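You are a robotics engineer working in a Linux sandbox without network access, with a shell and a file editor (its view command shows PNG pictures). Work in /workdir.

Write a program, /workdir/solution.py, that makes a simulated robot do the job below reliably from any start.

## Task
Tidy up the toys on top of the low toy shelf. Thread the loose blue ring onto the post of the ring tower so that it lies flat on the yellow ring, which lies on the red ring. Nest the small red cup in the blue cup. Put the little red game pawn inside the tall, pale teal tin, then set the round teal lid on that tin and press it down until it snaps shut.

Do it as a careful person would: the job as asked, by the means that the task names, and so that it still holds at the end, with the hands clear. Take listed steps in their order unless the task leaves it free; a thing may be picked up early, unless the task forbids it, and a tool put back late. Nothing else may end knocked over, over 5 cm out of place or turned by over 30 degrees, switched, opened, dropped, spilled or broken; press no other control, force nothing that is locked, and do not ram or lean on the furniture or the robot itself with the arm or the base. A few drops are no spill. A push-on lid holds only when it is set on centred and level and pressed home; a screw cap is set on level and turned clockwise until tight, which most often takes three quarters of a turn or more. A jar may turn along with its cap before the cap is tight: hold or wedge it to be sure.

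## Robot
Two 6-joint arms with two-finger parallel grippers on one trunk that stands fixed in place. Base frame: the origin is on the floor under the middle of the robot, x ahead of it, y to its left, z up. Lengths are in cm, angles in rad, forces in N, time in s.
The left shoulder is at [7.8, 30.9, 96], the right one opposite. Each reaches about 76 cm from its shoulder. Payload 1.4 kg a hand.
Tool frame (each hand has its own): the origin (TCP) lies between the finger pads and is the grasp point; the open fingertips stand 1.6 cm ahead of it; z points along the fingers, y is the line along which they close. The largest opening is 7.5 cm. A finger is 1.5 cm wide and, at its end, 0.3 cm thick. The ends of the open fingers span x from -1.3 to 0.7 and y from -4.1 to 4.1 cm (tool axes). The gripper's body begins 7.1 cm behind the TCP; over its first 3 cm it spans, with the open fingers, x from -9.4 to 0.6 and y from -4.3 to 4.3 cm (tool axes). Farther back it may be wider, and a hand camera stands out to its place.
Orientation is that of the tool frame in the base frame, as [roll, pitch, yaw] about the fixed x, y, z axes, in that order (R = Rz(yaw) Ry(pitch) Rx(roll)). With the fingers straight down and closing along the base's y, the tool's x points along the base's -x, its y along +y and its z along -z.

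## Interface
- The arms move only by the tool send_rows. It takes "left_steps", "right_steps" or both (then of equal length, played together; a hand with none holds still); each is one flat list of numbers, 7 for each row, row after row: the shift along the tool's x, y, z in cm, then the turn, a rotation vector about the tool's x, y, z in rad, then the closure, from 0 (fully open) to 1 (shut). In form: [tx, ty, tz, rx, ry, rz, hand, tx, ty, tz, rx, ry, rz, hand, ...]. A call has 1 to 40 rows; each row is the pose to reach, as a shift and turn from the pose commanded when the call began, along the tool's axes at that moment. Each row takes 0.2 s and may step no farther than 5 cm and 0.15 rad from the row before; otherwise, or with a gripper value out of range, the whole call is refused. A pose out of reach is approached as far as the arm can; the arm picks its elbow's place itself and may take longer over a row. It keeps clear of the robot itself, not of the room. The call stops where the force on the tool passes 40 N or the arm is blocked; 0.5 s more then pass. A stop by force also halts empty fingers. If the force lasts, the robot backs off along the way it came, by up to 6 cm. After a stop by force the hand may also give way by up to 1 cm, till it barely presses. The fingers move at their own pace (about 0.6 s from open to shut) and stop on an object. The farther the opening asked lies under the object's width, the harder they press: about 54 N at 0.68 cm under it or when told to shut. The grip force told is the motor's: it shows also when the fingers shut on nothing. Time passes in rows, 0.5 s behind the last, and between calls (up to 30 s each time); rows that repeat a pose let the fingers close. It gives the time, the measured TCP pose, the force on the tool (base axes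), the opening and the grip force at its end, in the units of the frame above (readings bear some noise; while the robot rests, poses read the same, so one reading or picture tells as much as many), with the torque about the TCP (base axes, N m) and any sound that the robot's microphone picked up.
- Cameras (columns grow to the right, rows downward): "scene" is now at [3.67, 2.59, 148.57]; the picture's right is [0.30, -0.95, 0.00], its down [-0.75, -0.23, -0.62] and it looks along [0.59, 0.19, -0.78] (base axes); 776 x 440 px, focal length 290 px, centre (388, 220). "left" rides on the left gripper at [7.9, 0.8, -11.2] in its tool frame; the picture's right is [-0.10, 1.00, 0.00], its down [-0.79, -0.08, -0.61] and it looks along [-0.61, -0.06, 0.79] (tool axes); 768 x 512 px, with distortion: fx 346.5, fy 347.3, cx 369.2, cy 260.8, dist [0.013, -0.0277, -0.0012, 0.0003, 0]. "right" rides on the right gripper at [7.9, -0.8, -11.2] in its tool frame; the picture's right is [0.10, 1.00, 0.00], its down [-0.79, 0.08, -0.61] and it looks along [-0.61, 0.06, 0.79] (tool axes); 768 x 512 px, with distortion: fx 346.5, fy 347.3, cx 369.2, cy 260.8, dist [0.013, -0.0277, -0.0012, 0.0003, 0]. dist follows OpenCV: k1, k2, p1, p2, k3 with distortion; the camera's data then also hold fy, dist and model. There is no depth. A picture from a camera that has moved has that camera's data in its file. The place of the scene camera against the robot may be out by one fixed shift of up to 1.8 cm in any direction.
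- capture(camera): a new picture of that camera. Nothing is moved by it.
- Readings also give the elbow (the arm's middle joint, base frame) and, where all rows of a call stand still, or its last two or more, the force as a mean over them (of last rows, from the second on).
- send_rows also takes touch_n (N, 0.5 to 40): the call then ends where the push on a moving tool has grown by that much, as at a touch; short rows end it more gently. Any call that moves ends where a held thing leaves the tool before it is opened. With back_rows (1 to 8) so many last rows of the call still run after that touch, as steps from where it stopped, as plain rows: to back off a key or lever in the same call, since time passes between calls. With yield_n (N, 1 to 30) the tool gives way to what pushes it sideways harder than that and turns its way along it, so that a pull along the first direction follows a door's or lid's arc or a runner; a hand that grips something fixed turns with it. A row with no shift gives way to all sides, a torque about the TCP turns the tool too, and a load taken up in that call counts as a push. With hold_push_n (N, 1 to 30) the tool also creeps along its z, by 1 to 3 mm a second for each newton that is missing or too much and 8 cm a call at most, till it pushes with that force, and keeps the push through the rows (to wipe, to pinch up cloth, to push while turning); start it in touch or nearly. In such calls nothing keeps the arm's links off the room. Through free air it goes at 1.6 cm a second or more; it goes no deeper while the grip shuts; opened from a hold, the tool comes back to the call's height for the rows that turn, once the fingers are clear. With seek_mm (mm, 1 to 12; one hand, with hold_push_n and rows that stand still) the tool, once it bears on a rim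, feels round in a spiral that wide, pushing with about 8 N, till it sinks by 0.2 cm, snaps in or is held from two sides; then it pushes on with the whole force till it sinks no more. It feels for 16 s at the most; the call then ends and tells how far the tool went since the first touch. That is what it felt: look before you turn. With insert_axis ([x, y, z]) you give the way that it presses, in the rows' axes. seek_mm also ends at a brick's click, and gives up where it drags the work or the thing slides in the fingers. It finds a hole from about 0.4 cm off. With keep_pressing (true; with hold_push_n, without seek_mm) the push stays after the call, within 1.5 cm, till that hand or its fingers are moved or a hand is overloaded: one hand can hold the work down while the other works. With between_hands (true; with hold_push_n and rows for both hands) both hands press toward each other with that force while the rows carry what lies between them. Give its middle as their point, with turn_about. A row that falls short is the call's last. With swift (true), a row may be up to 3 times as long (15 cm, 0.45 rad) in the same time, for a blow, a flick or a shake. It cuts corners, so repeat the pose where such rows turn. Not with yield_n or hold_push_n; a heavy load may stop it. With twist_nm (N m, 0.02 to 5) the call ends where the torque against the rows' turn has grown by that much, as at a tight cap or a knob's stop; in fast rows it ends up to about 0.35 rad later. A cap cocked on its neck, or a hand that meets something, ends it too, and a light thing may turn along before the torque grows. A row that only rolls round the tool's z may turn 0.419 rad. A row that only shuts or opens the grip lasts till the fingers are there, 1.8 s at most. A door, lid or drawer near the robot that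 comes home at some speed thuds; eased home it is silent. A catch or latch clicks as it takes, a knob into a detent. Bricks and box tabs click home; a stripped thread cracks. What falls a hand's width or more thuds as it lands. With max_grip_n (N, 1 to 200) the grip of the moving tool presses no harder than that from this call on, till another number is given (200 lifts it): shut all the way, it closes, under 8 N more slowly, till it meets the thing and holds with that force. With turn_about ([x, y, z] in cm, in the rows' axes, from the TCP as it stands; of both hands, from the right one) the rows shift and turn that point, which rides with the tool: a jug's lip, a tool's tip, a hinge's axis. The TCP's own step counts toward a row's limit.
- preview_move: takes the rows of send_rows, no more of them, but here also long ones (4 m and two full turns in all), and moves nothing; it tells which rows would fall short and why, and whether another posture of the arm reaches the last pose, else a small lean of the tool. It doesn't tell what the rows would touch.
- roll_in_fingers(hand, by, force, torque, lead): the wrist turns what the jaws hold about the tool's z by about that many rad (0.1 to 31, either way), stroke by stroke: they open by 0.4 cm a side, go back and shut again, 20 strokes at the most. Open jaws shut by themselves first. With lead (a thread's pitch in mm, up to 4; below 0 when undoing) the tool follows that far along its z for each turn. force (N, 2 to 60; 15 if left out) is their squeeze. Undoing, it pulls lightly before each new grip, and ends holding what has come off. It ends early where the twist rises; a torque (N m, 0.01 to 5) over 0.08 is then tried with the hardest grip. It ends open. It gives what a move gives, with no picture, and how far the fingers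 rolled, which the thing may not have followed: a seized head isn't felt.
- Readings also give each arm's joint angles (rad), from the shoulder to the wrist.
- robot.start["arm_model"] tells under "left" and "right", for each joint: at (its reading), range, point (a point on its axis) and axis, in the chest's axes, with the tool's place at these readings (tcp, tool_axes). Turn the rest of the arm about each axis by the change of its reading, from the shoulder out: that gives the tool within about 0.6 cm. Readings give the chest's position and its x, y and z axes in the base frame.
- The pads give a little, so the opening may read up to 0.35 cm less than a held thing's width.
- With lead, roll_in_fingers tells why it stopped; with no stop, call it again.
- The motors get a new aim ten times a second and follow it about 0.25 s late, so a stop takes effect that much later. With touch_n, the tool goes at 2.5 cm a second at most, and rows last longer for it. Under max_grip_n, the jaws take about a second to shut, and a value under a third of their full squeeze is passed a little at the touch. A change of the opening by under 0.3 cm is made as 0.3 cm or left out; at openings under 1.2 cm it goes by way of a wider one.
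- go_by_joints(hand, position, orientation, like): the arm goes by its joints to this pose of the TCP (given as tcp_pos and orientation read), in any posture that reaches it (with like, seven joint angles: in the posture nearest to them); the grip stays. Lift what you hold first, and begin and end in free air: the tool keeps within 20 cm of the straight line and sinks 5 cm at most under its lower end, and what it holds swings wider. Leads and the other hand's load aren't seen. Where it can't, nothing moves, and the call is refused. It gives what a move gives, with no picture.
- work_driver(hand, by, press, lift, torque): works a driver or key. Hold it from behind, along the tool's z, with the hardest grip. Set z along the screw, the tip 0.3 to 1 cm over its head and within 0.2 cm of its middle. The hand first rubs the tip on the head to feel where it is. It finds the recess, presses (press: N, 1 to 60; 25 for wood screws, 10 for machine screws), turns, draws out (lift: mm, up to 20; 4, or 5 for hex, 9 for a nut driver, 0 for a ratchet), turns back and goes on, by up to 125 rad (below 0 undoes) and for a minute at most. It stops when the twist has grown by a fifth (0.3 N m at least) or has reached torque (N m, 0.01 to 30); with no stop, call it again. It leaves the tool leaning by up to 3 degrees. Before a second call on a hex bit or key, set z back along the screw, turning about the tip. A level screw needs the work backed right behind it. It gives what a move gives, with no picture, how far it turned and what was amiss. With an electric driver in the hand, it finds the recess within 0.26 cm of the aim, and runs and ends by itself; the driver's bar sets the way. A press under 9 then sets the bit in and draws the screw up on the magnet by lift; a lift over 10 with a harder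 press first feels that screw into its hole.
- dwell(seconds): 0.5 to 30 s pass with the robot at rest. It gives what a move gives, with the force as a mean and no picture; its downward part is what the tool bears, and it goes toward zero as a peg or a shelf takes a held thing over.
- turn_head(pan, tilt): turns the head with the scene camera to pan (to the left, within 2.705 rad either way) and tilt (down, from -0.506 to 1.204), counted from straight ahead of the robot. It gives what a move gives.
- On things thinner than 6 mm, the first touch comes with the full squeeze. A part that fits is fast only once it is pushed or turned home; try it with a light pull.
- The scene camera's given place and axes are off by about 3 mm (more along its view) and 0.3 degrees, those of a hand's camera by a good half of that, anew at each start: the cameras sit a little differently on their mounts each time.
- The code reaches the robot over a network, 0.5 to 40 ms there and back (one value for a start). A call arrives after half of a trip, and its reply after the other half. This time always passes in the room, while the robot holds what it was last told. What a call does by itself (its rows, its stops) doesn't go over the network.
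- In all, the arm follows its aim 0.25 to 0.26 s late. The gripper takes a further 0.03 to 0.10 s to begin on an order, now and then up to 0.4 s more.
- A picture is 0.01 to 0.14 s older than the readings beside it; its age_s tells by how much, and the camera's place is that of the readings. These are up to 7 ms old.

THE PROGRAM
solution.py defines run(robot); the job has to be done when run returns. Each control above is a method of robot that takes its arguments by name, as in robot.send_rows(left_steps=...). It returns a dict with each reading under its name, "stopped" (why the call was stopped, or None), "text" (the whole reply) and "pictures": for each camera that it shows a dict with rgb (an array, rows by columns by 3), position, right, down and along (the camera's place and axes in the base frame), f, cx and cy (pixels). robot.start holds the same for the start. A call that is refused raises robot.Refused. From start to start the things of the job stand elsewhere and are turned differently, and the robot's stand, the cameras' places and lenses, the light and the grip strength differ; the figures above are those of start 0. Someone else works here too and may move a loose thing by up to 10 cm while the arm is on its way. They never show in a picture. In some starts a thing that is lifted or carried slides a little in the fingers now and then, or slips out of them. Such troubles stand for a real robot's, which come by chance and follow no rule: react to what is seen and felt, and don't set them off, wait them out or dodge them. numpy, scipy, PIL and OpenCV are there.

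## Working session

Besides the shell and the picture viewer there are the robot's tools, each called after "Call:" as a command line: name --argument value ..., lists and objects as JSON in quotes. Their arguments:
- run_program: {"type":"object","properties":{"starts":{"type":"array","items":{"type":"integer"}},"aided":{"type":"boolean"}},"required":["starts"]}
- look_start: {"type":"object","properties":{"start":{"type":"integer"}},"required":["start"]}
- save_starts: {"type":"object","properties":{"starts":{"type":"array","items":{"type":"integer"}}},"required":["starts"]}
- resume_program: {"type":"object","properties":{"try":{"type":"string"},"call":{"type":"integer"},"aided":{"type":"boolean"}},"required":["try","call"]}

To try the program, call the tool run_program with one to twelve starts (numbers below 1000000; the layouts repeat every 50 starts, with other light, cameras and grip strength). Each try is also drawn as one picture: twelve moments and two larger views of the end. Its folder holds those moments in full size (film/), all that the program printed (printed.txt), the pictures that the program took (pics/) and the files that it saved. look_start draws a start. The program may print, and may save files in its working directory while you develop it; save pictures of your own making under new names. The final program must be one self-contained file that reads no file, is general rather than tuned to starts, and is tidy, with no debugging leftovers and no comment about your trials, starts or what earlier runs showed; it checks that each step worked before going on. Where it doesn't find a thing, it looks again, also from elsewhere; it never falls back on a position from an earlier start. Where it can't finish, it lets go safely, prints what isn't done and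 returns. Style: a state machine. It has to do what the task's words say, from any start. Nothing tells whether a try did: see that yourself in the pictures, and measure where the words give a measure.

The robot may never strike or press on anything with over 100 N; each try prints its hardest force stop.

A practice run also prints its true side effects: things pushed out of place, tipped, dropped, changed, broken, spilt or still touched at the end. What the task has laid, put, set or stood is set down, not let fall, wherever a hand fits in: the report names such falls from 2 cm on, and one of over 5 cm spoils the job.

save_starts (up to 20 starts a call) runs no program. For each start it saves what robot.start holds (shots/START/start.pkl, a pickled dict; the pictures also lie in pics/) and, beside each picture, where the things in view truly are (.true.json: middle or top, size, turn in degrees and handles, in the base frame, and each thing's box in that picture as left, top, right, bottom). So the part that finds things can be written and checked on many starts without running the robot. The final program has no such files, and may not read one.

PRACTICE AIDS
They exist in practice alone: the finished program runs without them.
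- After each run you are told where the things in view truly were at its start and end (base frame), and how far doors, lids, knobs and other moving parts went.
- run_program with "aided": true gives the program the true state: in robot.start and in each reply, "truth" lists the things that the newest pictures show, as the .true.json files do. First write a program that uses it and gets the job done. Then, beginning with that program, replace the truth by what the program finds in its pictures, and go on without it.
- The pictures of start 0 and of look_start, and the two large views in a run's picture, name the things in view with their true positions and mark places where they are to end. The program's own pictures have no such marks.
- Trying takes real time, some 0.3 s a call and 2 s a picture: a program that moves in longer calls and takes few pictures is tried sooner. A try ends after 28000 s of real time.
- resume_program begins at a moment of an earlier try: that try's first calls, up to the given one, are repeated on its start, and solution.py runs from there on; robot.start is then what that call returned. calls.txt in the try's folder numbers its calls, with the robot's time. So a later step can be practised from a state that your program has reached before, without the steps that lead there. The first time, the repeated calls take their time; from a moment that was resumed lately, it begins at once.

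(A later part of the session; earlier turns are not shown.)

```bash
cd /workdir; ls; wc -l src/*.py; grep "SWEEP\|offsets" runs/022_*/log.txt | cut -c1-600
```

```text
__pycache__
an10.py
an11.py
an12.py
an3.py
an4.py
an5.py
an6.py
an7.py
an7.txt
an8.py
an9.py
built.py
cal1.py
cal2.py
cal3.py
cal4.py
cal5.py
calls.py
carve.py
dev.py
e1.py
e10.py
e11.py
e11h.py
e12.py
e2.py
e3.py
e4.py
e5.py
e6.py
e7.py
e8.py
e9.py
err007.pkl
exp_ctl.py
hooks.py
kin.py
lib0.py
mk.sh
mont.py
ov.py
pics
runs
shots
solution.py
src
src_v1
src_v2
start0
summ.py
t9.py
t_draw.py
t_find.py
t_held.py
t_held2.py
t_mount.py
t_plan.py
t_zoom.py
tab.py
tmp.pkl
v
vox.pkl
   78 src/a_base.py
   97 src/b_shapes.py
   45 src/b_tasks.py
  253 src/c_vision.py
  144 src/d_shelf.py
  113 src/e_hand_shape.py
  194 src/f_hand.py
  231 src/g_plan.py
  483 src/h_tidier.py
 1638 total
runs/022_start0/log.txt:  63.7 offsets [ 0.    0.01 -0.01  0.01  0.02 -0.05] [ 0.36  0.   -0.04]
runs/022_start0/log.txt: 105.2 SWEEP e1.10[-0.7,-0.8,0 > -0.7,-0.8,0] e0.96[-0.6,-0.7,-0 > -0.7,-0.7,-0] e0.86[-0.6,-0.8,-0 > -0.6,-0.8,-0] e0.75[-0.7,-0.8,-0 > -0.6,-0.6,-0] e0.68[-0.6,-0.6,-0 > -0.6,-0.6,-0] e0.61[-0.6,-0.7,-0 > -0.6,-0.7,-0] e0.56[-0.6,-0.7,-0 > -0.6,-0.7,-0] e0.52[-0.6,-0.7,-0 > -0.6,-0.7,-0] e0.45[-0.6,-0.7,-0 > -0.6,-0.7,-0] e0.39[-0.6,-0.7,-0 > -0.6,-0.7,-0]
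runs/022_start10/log.txt:  70.2 offsets [ 0.    0.01  0.    0.04  0.03 -0.07] [2.49 0.38 0.12]
runs/022_start10/log.txt: 112.8 SWEEP e1.10[-1.4,-0.7,-0 > -1.4,-0.7,-0] e0.96[-1.5,-0.6,-0 > -1.4,-0.6,-0] e0.85[-1.5,-0.6,-0 > -1.6,-0.7,-0] e0.77[-1.5,-0.7,-0 > -1.5,-0.7,-0] e0.70[-1.6,-0.7,-0 > -1.7,-0.8,-0] e0.63[-1.7,-0.7,-0 > -1.7,-0.6,-0] e0.57[-1.8,-0.7,1 > -1.8,-0.7,-0] e0.50[-2.2,-0.7,-0 > -2.2,-0.7,-0] e0.46[-2.4,-0.8,-0 > -2.4,-0.9,0] e0.46[-2.5,-1.2,1 > -2.6,-1.2,1]
runs/022_start14/log.txt:  59.9 offsets [ 0.01  0.02 -0.03  0.04 -0.02  0.02] [0.59 0.02 0.23]
runs/022_start14/log.txt: 101.5 SWEEP e1.10[-0.4,-0.7,-0 > -0.4,-0.7,-0] e0.96[-0.4,-0.6,-0 > -0.4,-0.7,-0] e0.86[-0.4,-0.7,-0 > -0.4,-0.7,-0] e0.77[-0.4,-0.8,-0 > -0.4,-0.7,-0] e0.69[-0.4,-0.7,-0 > -0.4,-0.7,-0] e0.62[-0.5,-0.7,-0 > -0.4,-0.7,-0] e0.55[-0.5,-0.7,-0 > -0.5,-0.8,-0] e0.51[-0.5,-0.7,-0 > -0.5,-0.7,-0] e0.45[-0.5,-0.7,-0 > -0.6,-0.7,-0] e0.38[-0.8,-0.9,-1 > -0.8,-0.9,-1]
runs/022_start19/log.txt:  56.1 offsets [ 0.01 -0.01  0.   -0.01  0.01 -0.03] [ 0.2  -0.56 -0.2 ]
runs/022_start19/log.txt:  97.8 SWEEP e1.10[-0.5,-0.7,-0 > -0.5,-0.6,-0] e0.96[-0.5,-0.7,0 > -0.5,-0.7,0] e0.86[-0.5,-0.7,0 > -0.5,-0.7,0] e0.77[-0.5,-0.8,0 > -0.5,-0.7,-0] e0.68[-0.5,-0.8,0 > -0.5,-0.8,0] e0.61[-0.5,-0.7,-0 > -0.6,-0.8,0] e0.55[-0.6,-0.7,0 > -0.6,-0.7,0] e0.47[-0.6,-0.8,0 > -0.6,-0.8,0] e0.41[-0.6,-1.0,0 > -0.5,-0.7,0] e0.44[-0.5,-0.9,-0 > -0.5,-0.9,-0]
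runs/022_start29/log.txt:  59.7 offsets [ 0.01  0.01 -0.01  0.01 -0.01  0.01] [ 1.15 -0.08 -0.04]
runs/022_start29/log.txt: 102.5 SWEEP e1.09[-1.0,-0.6,-0 > -1.1,-0.6,-0] e0.96[-1.0,-0.7,0 > -1.1,-0.7,0] e0.85[-1.1,-0.6,-0 > -1.1,-0.7,0] e0.76[-1.0,-0.8,0 > -1.0,-0.7,-0] e0.70[-1.0,-0.8,0 > -1.0,-0.7,0] e0.61[-1.0,-0.7,-0 > -1.0,-0.7,-0] e0.57[-1.0,-0.7,0 > -1.0,-0.7,-0] e0.52[-1.0,-0.7,0 > -1.1,-0.8,0] e0.45[-1.1,-0.8,0 > -1.1,-0.8,0] e0.45[-1.1,-0.7,0 > -1.1,-0.7,0]
runs/022_start35/log.txt:  63.2 offsets [ 0.02  0.01 -0.01  0.04 -0.03 -0.01] [ 1.23  0.09 -0.13]
runs/022_start35/log.txt: 106.9 SWEEP e1.10[-0.5,-0.4,-1 > -0.5,-0.4,-1] e0.97[-0.4,-0.4,-0 > -0.4,-0.4,-0] e0.86[-0.5,-0.5,-0 > -0.5,-0.4,-0] e0.75[-0.5,-0.5,-0 > -0.5,-0.5,-0] e0.68[-0.6,-0.5,0 > -0.5,-0.5,-0] e0.62[-0.5,-0.5,-0 > -0.6,-0.6,0] e0.55[-0.8,-0.9,1 > -0.7,-0.7,-0] e0.49[-0.8,-0.7,-1 > -0.8,-0.7,-1] e0.47[-0.9,-0.6,0 > -0.9,-0.6,0] e0.39[-1.3,-0.9,1 > -1.2,-0.6,0]
```

```bash
cd /workdir; cat src/a_base.py src/b_shapes.py src/b_tasks.py
```

```text
"""Tidies the toy shelf: ring on the tower, cup in cup, pawn in the tin, lid on the tin.

Lengths are in cm, angles in rad, poses are 4 x 4 matrices in the base frame.
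"""
from collections import Counter
from contextlib import suppress
from dataclasses import dataclass, field, replace
from enum import Enum, auto
from functools import cache

import cv2
import numpy as np
from scipy.linalg import block_diag
from scipy.spatial.transform import Rotation

UP = np.array([0.0, 0.0, 1.0])
SHELF_TOP = 70.0


# ----------------------------------------------------------------------------- geometry

def turn(vector):
    return cv2.Rodrigues(np.asarray(vector, float))[0]


def turn_vector(matrix):
    return Rotation.from_matrix(matrix).as_rotvec()


def frame(place, axes=None):
    pose = np.eye(4)
    pose[:3, 3] = place
    if axes is not None:
        pose[:3, :3] = axes
    return pose


def inverse(pose):
    axes = pose[:3, :3].T
    return frame(-axes @ pose[:3, 3], axes)


def carry(pose, points):
    return np.asarray(points) @ pose[:3, :3].T + pose[:3, 3]


def shifted(pose, shift):
    return frame(pose[:3, 3] + shift, pose[:3, :3])


def nudged(pose, change):
    """The pose shifted by change[:3] and turned about its origin by change[3:]."""
    return frame(pose[:3, 3] + change[:3], turn(change[3:]) @ pose[:3, :3])


def change_to(goal, pose):
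    """The change that nudges the pose to the goal."""
    return np.r_[goal[:3, 3] - pose[:3, 3], turn_vector(goal[:3, :3] @ pose[:3, :3].T)]


def length(vector):
    return float(np.linalg.norm(vector))


def turn_onto(start, end):
    """The least turn that takes one unit vector onto another."""
    axis = np.cross(start, end)
    return turn(axis * np.arctan2(length(axis), start @ end) / (length(axis) + 1e-12))


def spread(aside, up, lean, about):
    """The covariance of a pose that is in doubt by these amounts."""
    return np.diag(np.array([aside, aside, up, lean, lean, about]) ** 2)


def box_corners(xs, ys, zs):
    return np.array([(x, y, z) for x in xs for y in ys for z in zs], float)


# ----------------------------------------------------------------------------- the toys

@dataclass
class Part:
    """A convex solid of revolution, given by (radius, height) pairs, or a flat opening."""
    look: str
    profile: list

    def __post_init__(self):
        self.radii, self.heights = np.array(self.profile, float).T
        self.is_opening = len(self.profile) == 1
        angles = np.linspace(0, 2 * np.pi, 48, endpoint=False)
        self.points = np.vstack([np.c_[r * np.cos(angles), r * np.sin(angles), np.full(48, z)]
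                                 for r, z in self.profile])


SHAPES = {
    "ring": [Part("blue", [(2.85, 0), (3.18, 0.32), (3.19, 1.42), (2.92, 1.76)]),
             Part("dark", [(1.27, 1.8)])],
    "tower": [Part("yellow", [(3.66, 3.5), (3.9, 3.78), (3.89, 4.83), (3.62, 5.18)]),
              Part("red", [(4.3, 1.68), (4.52, 1.9), (4.54, 3.06), (4.35, 3.38)]),
              Part("plain", [(0.9, 5.2), (0.9, 12.0)]),
              Part(None, [(5.5, 0), (5.5, 1.6)])],
    "red cup": [Part("red", [(2.02, 0), (2.37, 1.08), (2.54, 4.03)])],
    "blue cup": [Part("blue", [(2.35, 0), (2.8, 1.22), (2.94, 4.2)])],
    "pawn": [Part("red", [(1.25, 0), (1.27, 0.42), (0.42, 1.27)]),
             Part("red", [(0.45, 1.3), (0.36, 2.9)]),
             Part("red", [(0.42, 2.9), (0.7, 3.43), (0.28, 4.3)])],
    "tin": [Part("dark", [(4.9, 12.82)]),
            Part("teal", [(5.02, 0), (5.0, 12.8)])],
    "lid": [Part("teal", [(5.12, 0.05), (5.14, 1.05)]),
            Part("teal", [(1.02, 2.45), (1.25, 2.72), (1.22, 3.25)]),
            Part(None, [(0.6, 1.05), (0.6, 2.45)])],
    "plant": [Part(None, [(10.0, 0), (18.0, 12.0), (18.0, 32.0)])],
}
TOYS = ("tower", "tin", "lid", "blue cup", "ring", "red cup", "pawn")
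# The angles from the vertical at which a toy's axis comes to rest when it has fallen over.
FALLEN_TILTS = {"red cup": (1.51, np.pi), "pawn": (1.76,)}


@dataclass
class Thing:
    """A toy. Its frame lies in the middle of its foot, with z along its axis.

    A loose one need not rest squarely on the shelf.
    """
    name: str
    pose: np.ndarray
    parts: list = None
    is_loose: bool = False

    def __post_init__(self):
        self.parts = self.parts or SHAPES[self.name]

    @property
    def place(self):
        return self.pose[:3, 3]

    @property
    def axis(self):
        return self.pose[:3, 2]

    @property
    def tilt(self):
        return float(np.arccos(np.clip(self.axis[2], -1, 1)))

    @property
    def middle(self):
        return self.place + self.axis * self.height / 2

    @property
    def radius(self):
        return max(part.radii.max() for part in self.parts)

    @property
    def height(self):
        return max(part.heights.max() for part in self.parts)

    @property
    def points(self):
        return carry(self.pose, np.vstack([part.points[::4] for part in self.parts]))

    def distance(self, points):
        """About how far the points lie outside the thing, taken as solid."""
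        local = carry(inverse(self.pose), points)
        out, up = np.hypot(local[..., 0], local[..., 1]), local[..., 2]
        nearest = np.inf
        for part in self.parts:
            if not part.is_opening:
                aside = out - np.interp(up, part.heights, part.radii)
                beyond = np.maximum(part.heights[0] - up, up - part.heights[-1])
                gap = np.where((aside > 0) & (beyond > 0), np.hypot(aside, beyond),
                               np.maximum(aside, beyond))
                nearest = np.minimum(nearest, gap)
        return nearest



# ----------------------------------------------------------------------------- the jobs

FULL_OPENING = 7.5


@dataclass(frozen=True)
class Job:
    """The thing is gripped at grip_height, where it is so wide, bite cm behind the fingertips.

    Its foot has to pass the target's rim and go down to the seat. A target's wall, given by its
    radius, may keep the fingers from taking it all the way.
    """
    wording: str
    thing: str
    target: str
    width: float
    grip_height: float
    bite: float
    force: float
    rim: float
    seat: float
    tolerance: float
    wall: float = 0.0
    best_tilt: float = 0.4

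    @property
    def opening(self):
        return min(self.width + 2.4, FULL_OPENING)

    @property
    def release_opening(self):
        return min(self.width + 1.0, FULL_OPENING) if self.wall else self.opening


RING = Job("thread the blue ring onto the post", "ring", "tower",
           width=6.4, grip_height=1.45, bite=0.9, force=25, rim=12.0, seat=5.2, tolerance=0.12)
CUP = Job("nest the red cup in the blue cup", "red cup", "blue cup",
          width=5.1, grip_height=3.95, bite=0.9, force=15, rim=4.2, seat=0.9, tolerance=0.2, wall=2.85)
PAWN = Job("put the pawn in the tin", "pawn", "tin",
           width=1.4, grip_height=3.45, bite=0.6, force=20, rim=12.8, seat=0.4, tolerance=0.2, wall=4.92)
LID = Job("press the lid onto the tin", "lid", "tin",
          width=2.46, grip_height=3.0, bite=1.3, force=45, rim=12.8, seat=12.8, tolerance=0.1, best_tilt=0.55)
JOBS = (RING, CUP, PAWN, LID)
```

```bash
cd /workdir; cat src/c_vision.py src/d_shelf.py
```

```text
# ----------------------------------------------------------------------------- pictures

LEAST_CONTRAST = {"red": 0.2, "blue": 0.25, "yellow": 0.2, "teal": 0.045, "dark": 0.45, "plain": 0.16}


def likeness(look, colours):
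    """How much the colours have of a look, largely regardless of the light's strength."""
    red, green, blue = colours[..., 0], colours[..., 1], colours[..., 2]
    if look == "red":
        return (red - green) / (red + green + 12)
    if look == "blue":
        return (blue - red) / (blue + red + 12)
    if look == "teal":
        return np.minimum((green - red) / (green + red + 20), 0.12)
    if look == "yellow":
        return (green - blue) / (green + blue + 40) - 2 * np.maximum(likeness("red", colours) - 0.17, 0)
    return -np.log(red + green + blue + 30)


class View:
    """A picture with its camera. blind marks the pixels that the robot itself covers."""

    def __init__(self, picture):
        axes = np.column_stack([picture["right"], picture["down"], picture["along"]])
        self.pose = frame(picture["position"], Rotation.from_matrix(axes).as_matrix())
        self.focal = np.array([picture["f"], picture.get("fy", picture["f"])])
        self.centre = np.array([picture["cx"], picture["cy"]])
        self.distortion = np.array(picture.get("dist", np.zeros(5)), float)
        self.image = np.asarray(picture["rgb"], np.float32)[..., :3]
        self.blind = np.zeros(self.image.shape[:2], np.uint8)

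    def project(self, points):
        local = carry(inverse(self.pose), points)
        x, y = (local[..., :2] / np.maximum(local[..., 2:], 0.5)).T
        k1, k2, p1, p2, k3 = self.distortion
        square = np.minimum(x * x + y * y, 2.2)
        gain = 1 + square * (k1 + square * (k2 + square * k3))
        bent = np.array([x * gain + 2 * p1 * x * y + p2 * (square + 2 * x * x),
                         y * gain + 2 * p2 * x * y + p1 * (square + 2 * y * y)])
        return bent.T * self.focal + self.centre

    def depth(self, points):
        return (points - self.pose[:3, 3]) @ self.pose[:3, 2]

    def on_level(self, pixels, height):
        """Where the rays through the pixels meet the level plane of that height."""
        flat = (np.asarray(pixels, float).reshape(-1, 1, 2) - self.centre) / self.focal
        flat = cv2.undistortPoints(flat, np.eye(3), self.distortion).reshape(-1, 2)
        rays = np.c_[flat, np.ones(len(flat))] @ self.pose[:3, :3].T
        return self.pose[:3, 3] + rays * (height - self.pose[2, 3]) / rays[:, 2:]

    def colours(self, pixels):
        pixels = pixels.astype(np.float32)
        return cv2.remap(self.image, pixels[..., 0], pixels[..., 1], cv2.INTER_LINEAR,
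                         borderMode=cv2.BORDER_REPLICATE)

    def shows(self, pixels):
        rows, columns = self.blind.shape
        x, y = np.round(pixels).astype(int).T
        inside = (x > 3) & (x < columns - 4) & (y > 3) & (y < rows - 4)
        return (inside & (self.blind[np.clip(y, 0, rows - 1), np.clip(x, 0, columns - 1)] == 0)).T

    def paint(self, mask, points, margin=0, value=1):
        """Fills the convex hull of the points in the mask."""
        points = points[self.depth(points) > 1]
        if len(points) > 2:
            hull = cv2.convexHull(np.round(self.project(points) * 8).astype(np.int32))
            cv2.fillConvexPoly(mask, hull, value, shift=3)
            if margin:
                cv2.polylines(mask, [hull], True, value, 2 * margin, shift=3)


def hidden(eye, points, things):
    """Which of the points have one of the things between them and the eye."""
    covered = np.zeros(len(points), bool)
    reach = np.linalg.norm(points - eye, axis=1)
    rays = (points - eye) / reach[:, None]
    for thing in things:
        middle = thing.middle - eye
        along = rays @ middle
        chord = thing.radius ** 2 + thing.height ** 2 / 4 - (middle @ middle - along ** 2)
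        half = np.sqrt(np.maximum(chord, 0))
        first, last = along - half, np.minimum(along + half, reach - 0.1)
        near = np.flatnonzero((chord > 0) & (last > first))
        if len(near):
            steps = np.linspace(first[near], last[near], 24).T
            covered[near] |= (thing.distance(eye + rays[near, None] * steps[..., None]) < -0.05).any(axis=1)
    return covered


def outline(view, thing, part):
    """Points along the part's outline in the picture, and the outward normals there."""
    points = carry(thing.pose, part.points)
    eye = carry(inverse(thing.pose), view.pose[:3, 3])
    if view.depth(points).min() < 1 or (part.is_opening and eye[2] < part.heights[0] + 2):
        return np.zeros((0, 3)), np.zeros((0, 2))
    pixels = view.project(points)
    order = cv2.convexHull(pixels.astype(np.float32), returnPoints=False).ravel()
    order = np.r_[order, order[0]]
    sides = np.diff(pixels[order], axis=0)
    spans = np.linalg.norm(sides, axis=1) + 1e-9
    walked = np.r_[0, np.cumsum(spans)]
    stops = np.linspace(0, walked[-1], int(np.clip(walked[-1] / 4, 16, 100)), endpoint=False) + 0.01
    side = np.searchsorted(walked, stops) - 1
    share = ((stops - walked[side]) / spans[side])[:, None]
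    normals = np.c_[sides[side, 1], -sides[side, 0]] / spans[side, None]
    return points[order[side]] * (1 - share) + points[order[side + 1]] * share, normals


def find_edges(view, look, pixels, normals, reach):
    """How far along each normal the edge of that look lies (px), nan where there is none."""
    offsets = np.arange(-reach - 4, reach + 5)
    lines = pixels[:, None] + normals[:, None] * offsets[:, None]
    across = normals[:, None, ::-1] * [1, -1]
    colours = sum(view.colours(lines + across * k) for k in (-1, 0, 1)) / 3
    inner = (colours[:, 1:-7] + colours[:, 2:-6]) / 2
    outer = (colours[:, 6:-2] + colours[:, 7:-1]) / 2
    if look == "plain":
        contrast = np.linalg.norm(np.log((inner + 15) / (outer + 15)), axis=2)
    else:
        contrast = likeness(look, inner) - likeness(look, outer)
    sharpness = np.linalg.norm(colours[:, 5:-3] - colours[:, 3:-5], axis=2)
    sharpness /= np.linalg.norm(inner - outer, axis=2) + 5
    merit = contrast * np.minimum(sharpness, 1) * (1 - 0.4 * (offsets[4:-4] / reach) ** 2)
    best = np.argmax(np.where(view.shows(lines[:, 4:-4]), merit, -1), axis=1)
    each = np.arange(len(pixels))
    step = inner[each, best] - outer[each, best]
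    window = colours[each[:, None], best[:, None] + np.arange(2, 7)] - outer[each, best][:, None]
    filled = np.einsum("nkc,nc->nk", window, step) / ((step ** 2).sum(axis=1)[:, None] + 1e-6)
    found = offsets[best + 4] + np.clip(filled, 0, 1).sum(axis=1) - 2.5
    least = LEAST_CONTRAST[look] * (1 if reach > 4 else 0.6)
    good = (contrast[each, best] > least) & (best > 0) & (best < 2 * reach)
    return np.where(good, found, np.nan)


def backdrop(view, part, things):
    """A mask of where other parts of the same colour show, against which the part has no edge."""
    mask = np.zeros_like(view.blind)
    for thing in sorted(things, key=lambda thing: -view.depth(thing.place)):
        alike = [other for other in thing.parts if other is not part and other.look == part.look]
        for other in alike:
            view.paint(mask, carry(thing.pose, other.points))
        for other in thing.parts:
            if alike and other.is_opening:
                view.paint(mask, carry(thing.pose, other.points), value=0)
    return mask


def measure(view, thing, things, reach):
    """The thing's visible outline points, their normals, and the offsets to the edges found."""
    found = [(np.zeros((0, 3)), np.zeros((0, 2)), np.zeros(0))]
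    for part in thing.parts:
        if part.look is None or (part.look == "plain" and reach > 5):
            continue
        points, normals = outline(view, thing, part)
        pixels = view.project(points)
        keep = view.shows(pixels)
        keep[keep] = ~hidden(view.pose[:3, 3], points[keep], things)
        if not part.is_opening and keep.any():
            x, y = np.round(pixels[keep] + 2 * normals[keep]).astype(int).T
            keep[keep] = backdrop(view, part, things)[y, x] == 0
        if keep.any():
            found.append((points[keep], normals[keep],
                          find_edges(view, part.look, pixels[keep], normals[keep], reach)))
    return [np.concatenate(column) for column in zip(*found)]


@dataclass
class Match:
    """How many outline points of a thing should show, and how many lie on an edge."""
    expected: int = 0
    confirmed: float = 0.0

    @property
    def share(self):
        return self.confirmed / max(self.expected, 1)

    @property
    def weight(self):
        return 2 * self.confirmed - self.expected

    @property
    def is_fair(self):
        return self.confirmed > 10 and self.share > 0.35


@dataclass
class Fit:
    """The matches by name, the change of the camera's pose, and the doubt left about that."""
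    matches: dict
    change: np.ndarray
    doubt: np.ndarray

    @property
    def confirmed(self):
        return sum(match.confirmed for match in self.matches.values())


def pixel_slopes(view, points, normals):
    """How fast each point's pixel moves along its normal as the point moves in space."""
    local = carry(inverse(view.pose), points)
    along = normals * view.focal / local[:, 2:]
    return np.c_[along, -(along * local[:, :2]).sum(axis=1) / local[:, 2]] @ view.pose[:3, :3].T


def robust_step(rows, misses, prior, total, reach):
    """One least-squares step that passes over stray edges, and the information behind it."""
    step = np.zeros(len(prior))
    for scale in np.geomspace(reach, max(reach / 6, 0.7), 5):
        weights = 1 / (1 + ((misses - rows @ step) / scale) ** 2) ** 2 / max(scale, 1.2) ** 2
        information = (rows.T * weights) @ rows + prior
        step = np.linalg.solve(information, rows.T @ (weights * misses) - prior @ total)
    return step, information


def fit_view(view, things, doubts, reaches, camera_doubt=None, pivot=(0, 0, 0), held=None):
    """Moves the camera and the things till their outlines lie on the picture's edges.

    doubts gives for each thing to be fitted the covariance of its pose, and camera_doubt that
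    of the camera, which turns about the pivot. The held thing rides with the camera.
    """
    fitted = [thing for thing in things if thing.name in doubts]
    camera_doubt = 1e-10 * np.eye(6) if camera_doubt is None else camera_doubt
    prior = np.linalg.inv(block_diag(camera_doubt, *[doubts[thing.name] for thing in fitted]))
    total, pivot, matches = np.zeros(len(prior)), frame(pivot), {}
    for reach in reaches:
        rows, misses, owners, slack = [np.zeros((0, len(prior)))], [np.zeros(0)], [], []
        for k, thing in enumerate(fitted):
            points, normals, offsets = measure(view, thing, things, reach)
            matches[thing.name] = Match(len(points))
            seen = np.isfinite(offsets)
            points, slopes = points[seen], pixel_slopes(view, points[seen], normals[seen])
            row = np.zeros((len(points), len(prior)))
            row[:, 6 * k + 6:6 * k + 12] = np.c_[slopes, np.cross(points - thing.place, slopes)]
            if thing is not held:
                row[:, :6] = -np.c_[slopes, np.cross(points - pivot[:3, 3], slopes)]
            rows.append(row)
            misses.append(offsets[seen])
            owners += [thing.name] * len(points)
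            slack.extend(np.hypot(0.8, 0.07 * np.linalg.norm(slopes, axis=1)))
        rows, misses = np.vstack(rows), np.concatenate(misses)
        step, information = robust_step(rows, misses, prior, total, reach)
        for name, miss in zip(owners, (misses - rows @ step) / slack):
            matches[name].confirmed += np.exp(-miss ** 2 / 2)
        total += step
        for k, thing in enumerate(fitted):
            thing.pose = nudged(thing.pose, step[6 * k + 6:6 * k + 12])
        motion = nudged(pivot, step[:6]) @ inverse(pivot)
        view.pose, pivot = motion @ view.pose, frame(carry(motion, pivot[:3, 3]))
        if held is not None:
            held.pose = motion @ held.pose
    return Fit(matches, total[:6], np.linalg.inv(information)[:6, :6])


# ----------------------------------------------------------------------------- the shelf

SHELF_DEPTH = 31.0
WOOD = np.array([1.19, 1.0, 0.6])
ON_SHELF = spread(1.5, 0.01, 0.001, 0.4)
STANDING = spread(0.4, 0.02, 0.002, 0.1)
LOOSE = spread(0.5, 0.8, 0.1, 0.1)


def level_grid(xs, ys):
    return np.stack(np.broadcast_arrays(xs[:, None], ys[None], SHELF_TOP), axis=-1)


class Shelf:
    """The shelf's top, which reaches from front to the wall at back, and the things on it."""

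    def __init__(self, view):
        xs = np.arange(45, 95, 0.5)
        colours = view.colours(view.project(level_grid(xs, np.arange(-25.0, 30.0))))
        greyness = np.median(likeness("blue", colours), axis=1)
        self.back = xs[1:-1][np.argmax(greyness[2:] - greyness[:-2])]
        self.front = self.back - SHELF_DEPTH
        self.things = {}
        self.shapes = dict(SHAPES)
        self.gains = {}

    def balance(self, view, camera):
        """Takes the camera's colour cast out of the view, as judged by the shelf's wood."""
        if camera not in self.gains:
            grid = level_grid(np.arange(self.front + 5, self.back - 5), np.arange(-25.0, 30.0))
            pixels = view.project(grid.reshape(-1, 3))
            wood = np.median(view.colours(pixels[None])[0][view.shows(pixels)], axis=0)
            self.gains[camera] = np.clip(WOOD * wood[1] / wood, 0.7, 1.4).astype(np.float32)
        view.image = view.image * self.gains[camera]

    def find_plant(self, view):
        """Marks the room that the pot plant's leaves take."""
        red, green, blue = np.moveaxis(view.image, 2, 0)
        leaves = ((green > 1.08 * red) & (green > 1.5 * blue) & (green > 25)).astype(np.uint8)
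        count, labels, stats, _ = cv2.connectedComponentsWithStats(cv2.dilate(leaves, np.ones((9, 9))))
        for label in sorted(range(1, count), key=lambda label: -stats[label, cv2.CC_STAT_AREA]):
            points = view.on_level(np.argwhere((labels == label) & (leaves > 0))[:, ::-1], SHELF_TOP + 22)
            x, y = np.median(points[:, 0]), np.percentile(points[:, 1], 1) + 16
            if len(points) > 400 and self.front < x < self.back:
                self.things["plant"] = Thing("plant", frame([x, y, SHELF_TOP]))
                return

    def copies(self):
        return [replace(thing) for thing in self.things.values() if thing.name in TOYS]

    def seated(self, job):
        """The job's thing where it is meant to end."""
        return Thing(job.thing, frame(self.things[job.target].place + UP * job.seat), is_loose=True)

    def is_at_target(self, job):
        """Whether the job's thing lies on or in its target, however well."""
        thing, target = self.things.get(job.thing), self.things.get(job.target)
        if thing is None or target is None:
            return False
        return length((thing.middle - target.place)[:2]) < 0.7 * target.radius

    def join(self, job):
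        """Makes a toy that has been put away a part of the one that bears it."""
        thing, bearer = self.things.pop(job.thing), self.things[job.target]
        added = [] if job is PAWN else [Part(part.look, [(radius, height + job.seat) for radius, height in part.profile])
                                        for part in thing.parts if not part.is_opening]
        bearer.parts = self.shapes[job.target] = bearer.parts + added

    def likely_places(self, view, thing, count):
        """The places where a patch of the thing's colour and size stands out most."""
        part = thing.parts[0]
        grid = level_grid(np.arange(self.front - 1, self.back, 0.7), np.arange(-50, 45, 0.7))
        places = grid.reshape(-1, 3)
        for other in self.things.values():
            if other.name != "plant":
                places = places[other.distance(places + 0.3 * UP) > 0.6 * part.radii.min()]
        low, high = (0, thing.height) if thing.name == "pawn" else part.heights[[0, -1]]
        middles = places + UP * (low + high) / 2
        rays = middles - view.pose[:3, 3]
        rays /= np.linalg.norm(rays, axis=1)[:, None]
        steep, flat = -rays[:, 2:], np.linalg.norm(rays[:, :2], axis=1)[:, None] + 1e-6
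        right = np.cross(rays, UP) / flat
        up = np.cross(right, rays) * (part.radii.max() * steep + (high - low) / 2 * flat)
        angles = np.linspace(0, 2 * np.pi, 10, endpoint=False)[:, None]
        rim = right[:, None] * part.radii.max() * np.cos(angles) + up[:, None] * np.sin(angles)
        inner, outer = (view.project(middles[:, None] + size * rim) for size in (0.55, 1.4))
        contrast = likeness(part.look, view.colours(inner)) - likeness(part.look, view.colours(outer))
        merit = (contrast * view.shows(inner)).mean(axis=1)
        found = []
        while len(found) < count and merit.max() > 0.3 * LEAST_CONTRAST[part.look]:
            found.append(places[np.argmax(merit)])
            merit[np.linalg.norm(places - found[-1], axis=1) < part.radii.max() + 1] = 0
        return found

    def upsets(self, thing):
        """The ways in which a thing that seems to stand there may lean or lie instead."""
        yield replace(thing, is_loose=True)
        for tilt in FALLEN_TILTS.get(thing.name, ()):
            for heading in np.linspace(0, 2 * np.pi, 8 if tilt < np.pi else 1, endpoint=False):
                fallen = replace(thing, pose=frame(0, turn(heading * UP) @ turn([0, tilt, 0])))
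                under = np.r_[fallen.middle[:2], fallen.points[:, 2].min()]
                yield replace(fallen, pose=shifted(fallen.pose, thing.place - under))

    def tried(self, view, guesses, trust=1.0):
        """Those of the guessed things that can be fitted to the view, with weight and match."""
        for thing in map(replace, guesses):
            scale = view.focal[0] / max(view.depth(thing.place), 10)
            reaches = [max(3, round(scale * reach)) for reach in (1.6, 1.0, 0.6, 0.3, 0, 0)]
            doubts = {thing.name: LOOSE if thing.is_loose else ON_SHELF}
            match = fit_view(view, [thing, *self.things.values()], doubts, reaches).matches[thing.name]
            if match.share > 0.5 and match.confirmed > 9 and thing.points[:, 2].min() > SHELF_TOP - 0.7:
                yield trust * match.weight, match, thing

    def candidates(self, view, name, known, sure, with_upsets):
        """Things of that name that fit the view. Upset ones count only where no other is sure."""
        standing = [Thing(name, frame(place), self.shapes[name])
                    for place in self.likely_places(view, Thing(name, np.eye(4), self.shapes[name]), 4)]
        seated = [self.seated(job) for job in JOBS if job.thing == name and job.target in self.things]
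        found = list(self.tried(view, standing + seated + [thing for thing in known if thing.name == name]))
        if with_upsets and not any(match.share > sure for _, match, _ in found):
            upsets = [upset for thing in standing for upset in self.upsets(thing)]
            return found + list(self.tried(view, upsets, trust=0.8))
        return [candidate for candidate in found if candidate[1].share > sure]

    def has_room_for(self, thing):
        """Whether the thing stays out of the others, but for the one that is meant to take it."""
        targets = [job.target for job in JOBS if job.thing == thing.name and thing.is_loose]
        return all(other.distance(thing.middle) > 0.5 * thing.radius
                   for other in self.things.values() if other.name not in targets)

    def search(self, view, names, sure):
        """Finds those things in the view, the surest first. What the view can't show stays as it was."""
        known = [self.things.pop(name) for name in names if name in self.things]
        for with_upsets in (False, True):
            found = [candidate for name in names if name not in self.things
                     for candidate in self.candidates(view, name, known, sure, with_upsets)]
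            for _, _, thing in sorted(found, key=lambda candidate: -candidate[0]):
                if thing.name not in self.things and self.has_room_for(thing):
                    self.things[thing.name] = thing
        for thing in known:
            if len(measure(view, thing, [thing, *self.things.values()], 3)[0]) < 12:
                self.things.setdefault(thing.name, thing)
```

```bash
cd /workdir; cat src/e_hand_shape.py src/f_hand.py
```

```text
# ----------------------------------------------------------------------------- the robot's shape

# Cuts through a finger in the tool frame: z, least x, greatest x, thickness.
FINGER_CUTS = [(1.6, -0.4, 0.6, 0.3), (1.0, -1.2, 0.6, 0.4), (-1.05, -3.0, 0.6, 0.85),
               (-4.3, -6.8, 0.6, 2.3), (-5.3, -9.3, 0.6, 2.8), (-7.1, -9.4, 0.6, 2.8)]
# Edges of an open finger that its camera sees, as lines through points in the tool frame.
FINGER_EDGES = [[(0.6, 4.1, 1.2), (0.6, 4.49, -0.95), (0.6, 6.0, -4.65)],
                [(-4.0, 3.94, -2.2), (-2.0, 3.8, -0.1), (-1.4, 3.79, 0.6)]]


def gripper_pieces(opening):
    """Convex pieces, by their corners in the tool frame, that make up fingers and slides."""
    pieces = [box_corners((-9.4, 0.6), (-4.4, 4.4), (-5.8, -8.6))]
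    for side in (-1, 1):
        cuts = [box_corners((low, high), side * (opening / 2 + np.array([0, thick])), [z])
                for z, low, high, thick in FINGER_CUTS]
        pieces += [np.vstack(pair) for pair in zip(cuts, cuts[1:])]
    return pieces


@cache
def finger_points(opening):
    """Points on the fingers' outer faces, in the tool frame."""
    cuts = np.array(FINGER_CUTS[::-1]).T
    points = []
    for z in np.arange(1.6, -5.9, -0.5):
        low, high, thick = (np.interp(z, cuts[0], column) for column in cuts[1:])
        points += [(x, side * (opening / 2 + thick), z) for side in (-1, 1)
                   for x in np.linspace(low, high, int(high - low) + 2)]
    return np.array(points)


# Balls (x, y, z, radius) in the tool frame that take in the gripper's body and its camera.
BODY_BALLS = np.array(
    [(x, y, -6.6, 0.5) for x in np.linspace(-8.9, 0.1, 10) for y in np.linspace(-3.9, 3.9, 9)]
    + [(x, y, -9.0, 1.2) for x in np.linspace(-8.2, -0.6, 4) for y in (-3.2, 0, 3.2)]
    + [(x, 0, -12.0, 1.4) for x in (0.0, 2.0, 4.0, 6.0)]
    + [(8.5, y, -12.0, 2.3) for y in (-0.8, 0.8)]
    + [(-4.4, 0, z, 3.4) for z in (-11.0, -14.0)])


class Arm:
    """Kinematics. The joints are swing, shoulder, elbow, wrist pitch, wrist side and roll."""
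    SHOULDER_OUT, UPPER, FORE, FORE_BEND, WRIST, HAND, TCP_ASIDE = 2.0, 26.4, 25.22, 0.2402, 7.4, 16.63, 4.4
    LOW = np.array([-2.0, -1.53, 0.36, -1.53, -1.53, -2.05])
    HIGH = np.array([2.0, 2.05, 3.05, 1.53, 1.53, 2.05])

    def __init__(self, start, side):
        points = np.array(start["arm_model"][side]["point"]) + start["chest position"]
        self.base = np.r_[points[0, :2], points[1, 2]]

    def chain(self, joints):
        """The tool's pose, the joints' places and their axes."""
        swing, shoulder, elbow, pitch, side, roll = joints
        out = np.array([np.cos(swing), np.sin(swing), 0])
        aside = np.array([-out[1], out[0], 0])

        def leaning(angle):
            return np.sin(angle) * out + np.cos(angle) * UP

        link, under = leaning(shoulder + elbow + pitch), leaning(shoulder + elbow + pitch + np.pi / 2)
        places = np.cumsum([self.base, self.SHOULDER_OUT * out, self.UPPER * leaning(shoulder),
                            self.FORE * leaning(shoulder + elbow - self.FORE_BEND),
                            self.WRIST * link, np.zeros(3)], axis=0)
        z = np.cos(side) * link + np.sin(side) * aside
        across = np.cos(side) * aside - np.sin(side) * link
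        x = np.cos(roll) * under + np.sin(roll) * across
        y = np.cos(roll) * across - np.sin(roll) * under
        pose = frame(places[5] + self.HAND * z + self.TCP_ASIDE * x, np.column_stack([x, y, z]))
        return pose, places, np.array([UP, aside, aside, aside, -under, z])

    def pose(self, joints):
        return self.chain(joints)[0]

    def joints(self, pose):
        """The joints for a pose; for one beyond reach, those with the elbow straight."""
        x, _, z, place = pose[:3].T
        wrist = place - self.HAND * z - self.TCP_ASIDE * x - self.base
        swing = np.arctan2(wrist[1], wrist[0])
        out = np.array([np.cos(swing), np.sin(swing), 0])
        aside = np.array([-out[1], out[0], 0])
        side, lean = np.arcsin(z @ aside), np.arctan2(z @ out, z[2]) % (2 * np.pi)
        link, under = np.sin(lean) * out + np.cos(lean) * UP, np.cos(lean) * out - np.sin(lean) * UP
        roll = np.arctan2(x @ (np.cos(side) * aside - np.sin(side) * link), x @ under)
        far = wrist @ out - self.SHOULDER_OUT - self.WRIST * np.sin(lean)
        high = wrist[2] - self.WRIST * np.cos(lean)
        cosine = (far ** 2 + high ** 2 - self.UPPER ** 2 - self.FORE ** 2) / (2 * self.UPPER * self.FORE)
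        bend = np.arccos(np.clip(cosine, -1, 1))
        shoulder = np.arctan2(far, high) - np.arctan2(self.FORE * np.sin(bend),
                                                      self.UPPER + self.FORE * np.cos(bend))
        elbow = bend + self.FORE_BEND
        return np.array([swing, shoulder, elbow, lean - shoulder - elbow, side, roll])

    def leeway(self, joints):
        """How far the joints are from their limits."""
        return float(np.minimum(joints - self.LOW, self.HIGH - joints).min())

    def link_balls(self, joints):
        """Balls (x, y, z, radius) that take in the forearm and the wrist."""
        _, places, axes = self.chain(joints)
        middles = [(places[2] + places[3]) / 2, places[3], places[4], places[4] + 6.5 * axes[4]]
        return np.c_[middles, [4.0, 5.0, 4.5, 5.0]]

    def jacobian(self, joints):
        pose, places, axes = self.chain(joints)
        return np.vstack([np.cross(axes, pose[:3, 3] - places).T, axes.T])


def tool_axes(tilt, heading):
    """Fingers down, then leaning by tilt toward the heading; they close along a level line."""
    return turn(heading * UP) @ turn([0, -tilt, 0]) @ np.diag([-1.0, 1.0, -1.0])



# ----------------------------------------------------------------------------- a hand

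STIFFNESS = np.array([8000, 8000, 8000, 2000, 1000, 1000])  # N cm / rad
FRICTION_LAG = np.array([0.003, 0.015, 0.007, 0.009, 0.003, 0.003])
BACKLASH = np.array([0.0017, 0.0006, 0.0003, 0.0004, 0.0009, 0.0005])
WOBBLE = spread(0.2, 0.2, 0.005, 0.005)
RUN_UP = 2.8


class Setback(Exception):
    """A step has not worked out."""


class Hand:
    """An arm with its gripper and camera.

    The tool's true pose follows from the joints' readings and twelve errors: an offset for each
    joint and a change of the pose as a whole. A Kalman filter learns them from the pictures.
    """

    def __init__(self, robot, side):
        self.robot, self.side, self.reply = robot, side, robot.start
        self.arm = Arm(robot.start, side)
        self.inward = 1 if side == "right" else -1
        self.aim = self.arm.pose(self.joints)
        self.mount = inverse(self.aim) @ View(robot.start["pictures"][side]).pose
        self.way = np.ones(6)
        self.trim = np.zeros(3)
        self.sounds = ""
        self.opening = FULL_OPENING
        self.errors = np.zeros(12)
        slopes = self.arm.jacobian([0, 0.3, 1.6, 1.0, 0, 0])[:3]
        offsets = np.linalg.inv(np.eye(6) / 0.07 ** 2 + slopes.T @ slopes / 0.8 ** 2)
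        self.doubt = block_diag(offsets, spread(1.5, 0.3, 0.004, 0.008))
        self.has_looked = False

    # ---- where it is

    def take(self, reply):
        self.reply = reply
        self.sounds += str(reply.get("heard") or "")

    def reading(self, name):
        return self.reply[f"{self.side}_{name}"]

    @property
    def joints(self):
        swing, shoulder, _, elbow, pitch, side, roll = self.reading("joint angles")
        return np.array([self.inward * swing, shoulder, elbow, pitch,
                         self.inward * (np.pi / 2 - side), self.inward * roll])

    @property
    def offsets(self):
        return self.errors[:6] - BACKLASH * self.way

    def pose_at(self, joints):
        return nudged(self.arm.pose(joints + self.offsets), self.errors[6:])

    @property
    def pose(self):
        return self.pose_at(self.joints)

    def joints_for(self, pose):
        return self.arm.joints(nudged(pose, -self.errors[6:])) - self.offsets

    def leeway(self, pose):
        joints = self.joints_for(pose)
        return min(self.arm.leeway(joints), self.arm.leeway(joints + self.offsets))

    def error_slopes(self):
        return np.c_[self.arm.jacobian(self.joints + self.offsets), np.eye(6)]

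    def pose_doubt(self):
        return self.error_slopes() @ self.doubt @ self.error_slopes().T

    def learn(self, pose, doubt):
        """Takes in the tool's pose as a picture has shown it."""
        gain = self.doubt @ self.error_slopes().T @ np.linalg.inv(self.pose_doubt())
        self.doubt = self.doubt + gain @ (doubt - self.pose_doubt()) @ gain.T
        self.errors += gain @ change_to(pose, self.pose)
        self.errors[6:] += change_to(pose, self.pose)
        self.has_looked = True

    # ---- its camera

    def view(self):
        view = View(self.robot.capture(camera=self.side)["pictures"][self.side])
        view.pose = self.pose @ self.mount
        if not self.has_looked:
            self.find_fingers(view)
        for piece in gripper_pieces(self.reading("gripper_width")):
            view.paint(view.blind, carry(self.pose, piece), margin=6)
        return view

    def find_fingers(self, view):
        """Corrects the camera's place on the gripper by the edges of the open fingers."""
        tool, total = self.pose, np.zeros(3)
        for reach in (16, 10, 6, 4):
            rows, misses = [], []
            for edge, side in ((edge, side) for edge in FINGER_EDGES for side in (-1, 1)):
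                line = np.vstack([np.linspace(*ends, 8, endpoint=False) for ends in zip(edge, edge[1:])])
                points = carry(tool, line * [1, side, 1])
                pixels = view.project(points)
                normals = np.gradient(pixels, axis=0)[:, ::-1] * [side, -side]
                normals /= np.linalg.norm(normals, axis=1)[:, None]
                offsets = find_edges(view, "dark", pixels, normals, reach)
                rows.extend(-pixel_slopes(view, points, normals)[np.isfinite(offsets)])
                misses.extend(offsets[np.isfinite(offsets)])
            step, _ = robust_step(np.reshape(rows, (-1, 3)), np.array(misses), np.eye(3) / 0.15 ** 2,
                                  total, reach)
            total += step
            view.pose = shifted(view.pose, step)
        self.mount = inverse(tool) @ view.pose

    # ---- its moves

    def send(self, poses, **options):
        """Commands the poses in turn. A stop is a setback."""
        steps = []
        for start, end in zip([self.aim, *poses], poses):
            change = change_to(end, start)
            count = int(max(length(change[:3]) / 4.5, length(change[3:]) / 0.13)) + 1
            steps += [nudged(start, change * (k + 1) / count) for k in range(count)]
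        for first in range(0, len(steps), 40):
            rows = []
            for pose in steps[first:first + 40]:
                local = inverse(self.aim) @ pose
                rows += [*local[:3, 3], *turn_vector(local[:3, :3]), 1 - self.opening / FULL_OPENING]
            self.take(self.robot.send_rows(**{f"{self.side}_steps": list(map(float, rows))}, **options))
            self.aim = pose
            if stop := self.reply["stopped"]:
                self.reset_aim()
                raise Setback(f"the {self.side} arm was stopped: {stop}")

    def reset_aim(self):
        """Makes the pose that the arm has its commanded pose, which a stop leaves unknown."""
        place, angles = self.reading("tcp_pos"), self.reading("orientation")
        self.aim = frame(place, Rotation.from_euler("xyz", angles).as_matrix())
        with suppress(self.robot.Refused):
            self.take(self.robot.go_by_joints(hand=self.side, position=place, orientation=angles,
                                              like=self.reading("joint angles")))

    def follow(self, path):
        """Takes the joints along the path, each led by the lag that its friction causes."""
        start, lead, poses = self.joints, np.zeros(6), []
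        for last, joints in zip([start, *path], path):
            lead = np.clip(lead + joints - last, -FRICTION_LAG, FRICTION_LAG)
            poses.append(self.arm.pose(np.clip(joints + lead, Arm.LOW - 0.03, Arm.HIGH)))
        self.way = np.where(np.abs(lead) > 0.002, np.sign(lead), self.way)
        self.doubt[6:, 6:] += WOBBLE * np.clip(np.abs(path[-1] - start).max() / 0.3, 0.1, 1)
        self.send([*poses, poses[-1]])

    def swing_to(self, joints, pace=2.5):
        """Goes by the joints, easing in and out, at about pace cm a row."""
        start, self.trim = self.joints, np.zeros(3)
        poses = [self.arm.pose(between) for between in np.linspace(start, joints, 9)]
        changes = np.array([change_to(*pair) for pair in zip(poses, poses[1:])])
        extent = np.linalg.norm(changes * [1, 1, 1, 28, 28, 28], axis=1).sum()
        self.follow([start + (joints - start) * share for share in easing(extent / pace)])

    def slide_to(self, pose, pace=0.8):
        """Goes along a straight line, easing in and out, at about pace cm a row."""
        start = self.pose
        change = change_to(shifted(pose, self.trim), start)
        extent = length(change * [1, 1, 1, 15, 15, 15])
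        self.follow([np.clip(self.joints_for(nudged(start, change * share)), Arm.LOW, Arm.HIGH)
                     for share in easing(extent / pace)])

    def approach(self, pose, way_back):
        """Comes to the pose with a run-up, since the joints stick and jump in short moves.

        What friction leaves of the way is much the same each time, and is made up for in the next.
        """
        if change_to(self.pose, pose)[:3] @ way_back < 0.6 * RUN_UP:
            self.slide_to(shifted(pose, RUN_UP * way_back))
        self.slide_to(pose)
        self.trim = np.clip(self.trim + 0.6 * change_to(pose, self.pose)[:3], -0.5, 0.5)

    def push_down(self, force):
        """Aims each joint so far past its place that the tool pushes straight down."""
        aim = self.joints - self.arm.jacobian(self.joints)[2] * force / STIFFNESS
        start = self.arm.joints(self.aim)
        self.send([self.arm.pose(start + (aim - start) * share) for share in (0.25, 0.5, 0.75, 1, 1, 1)])

    def set_fingers(self, opening, force=30):
        self.opening = opening
        self.send([self.aim] * 2, max_grip_n=force)


def easing(rows):
    """Shares of a way, one for each of at least so many rows, with a soft start and end."""
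    return (1 - np.cos(np.linspace(0, np.pi, int(rows) + 3)[1:])) / 2
```

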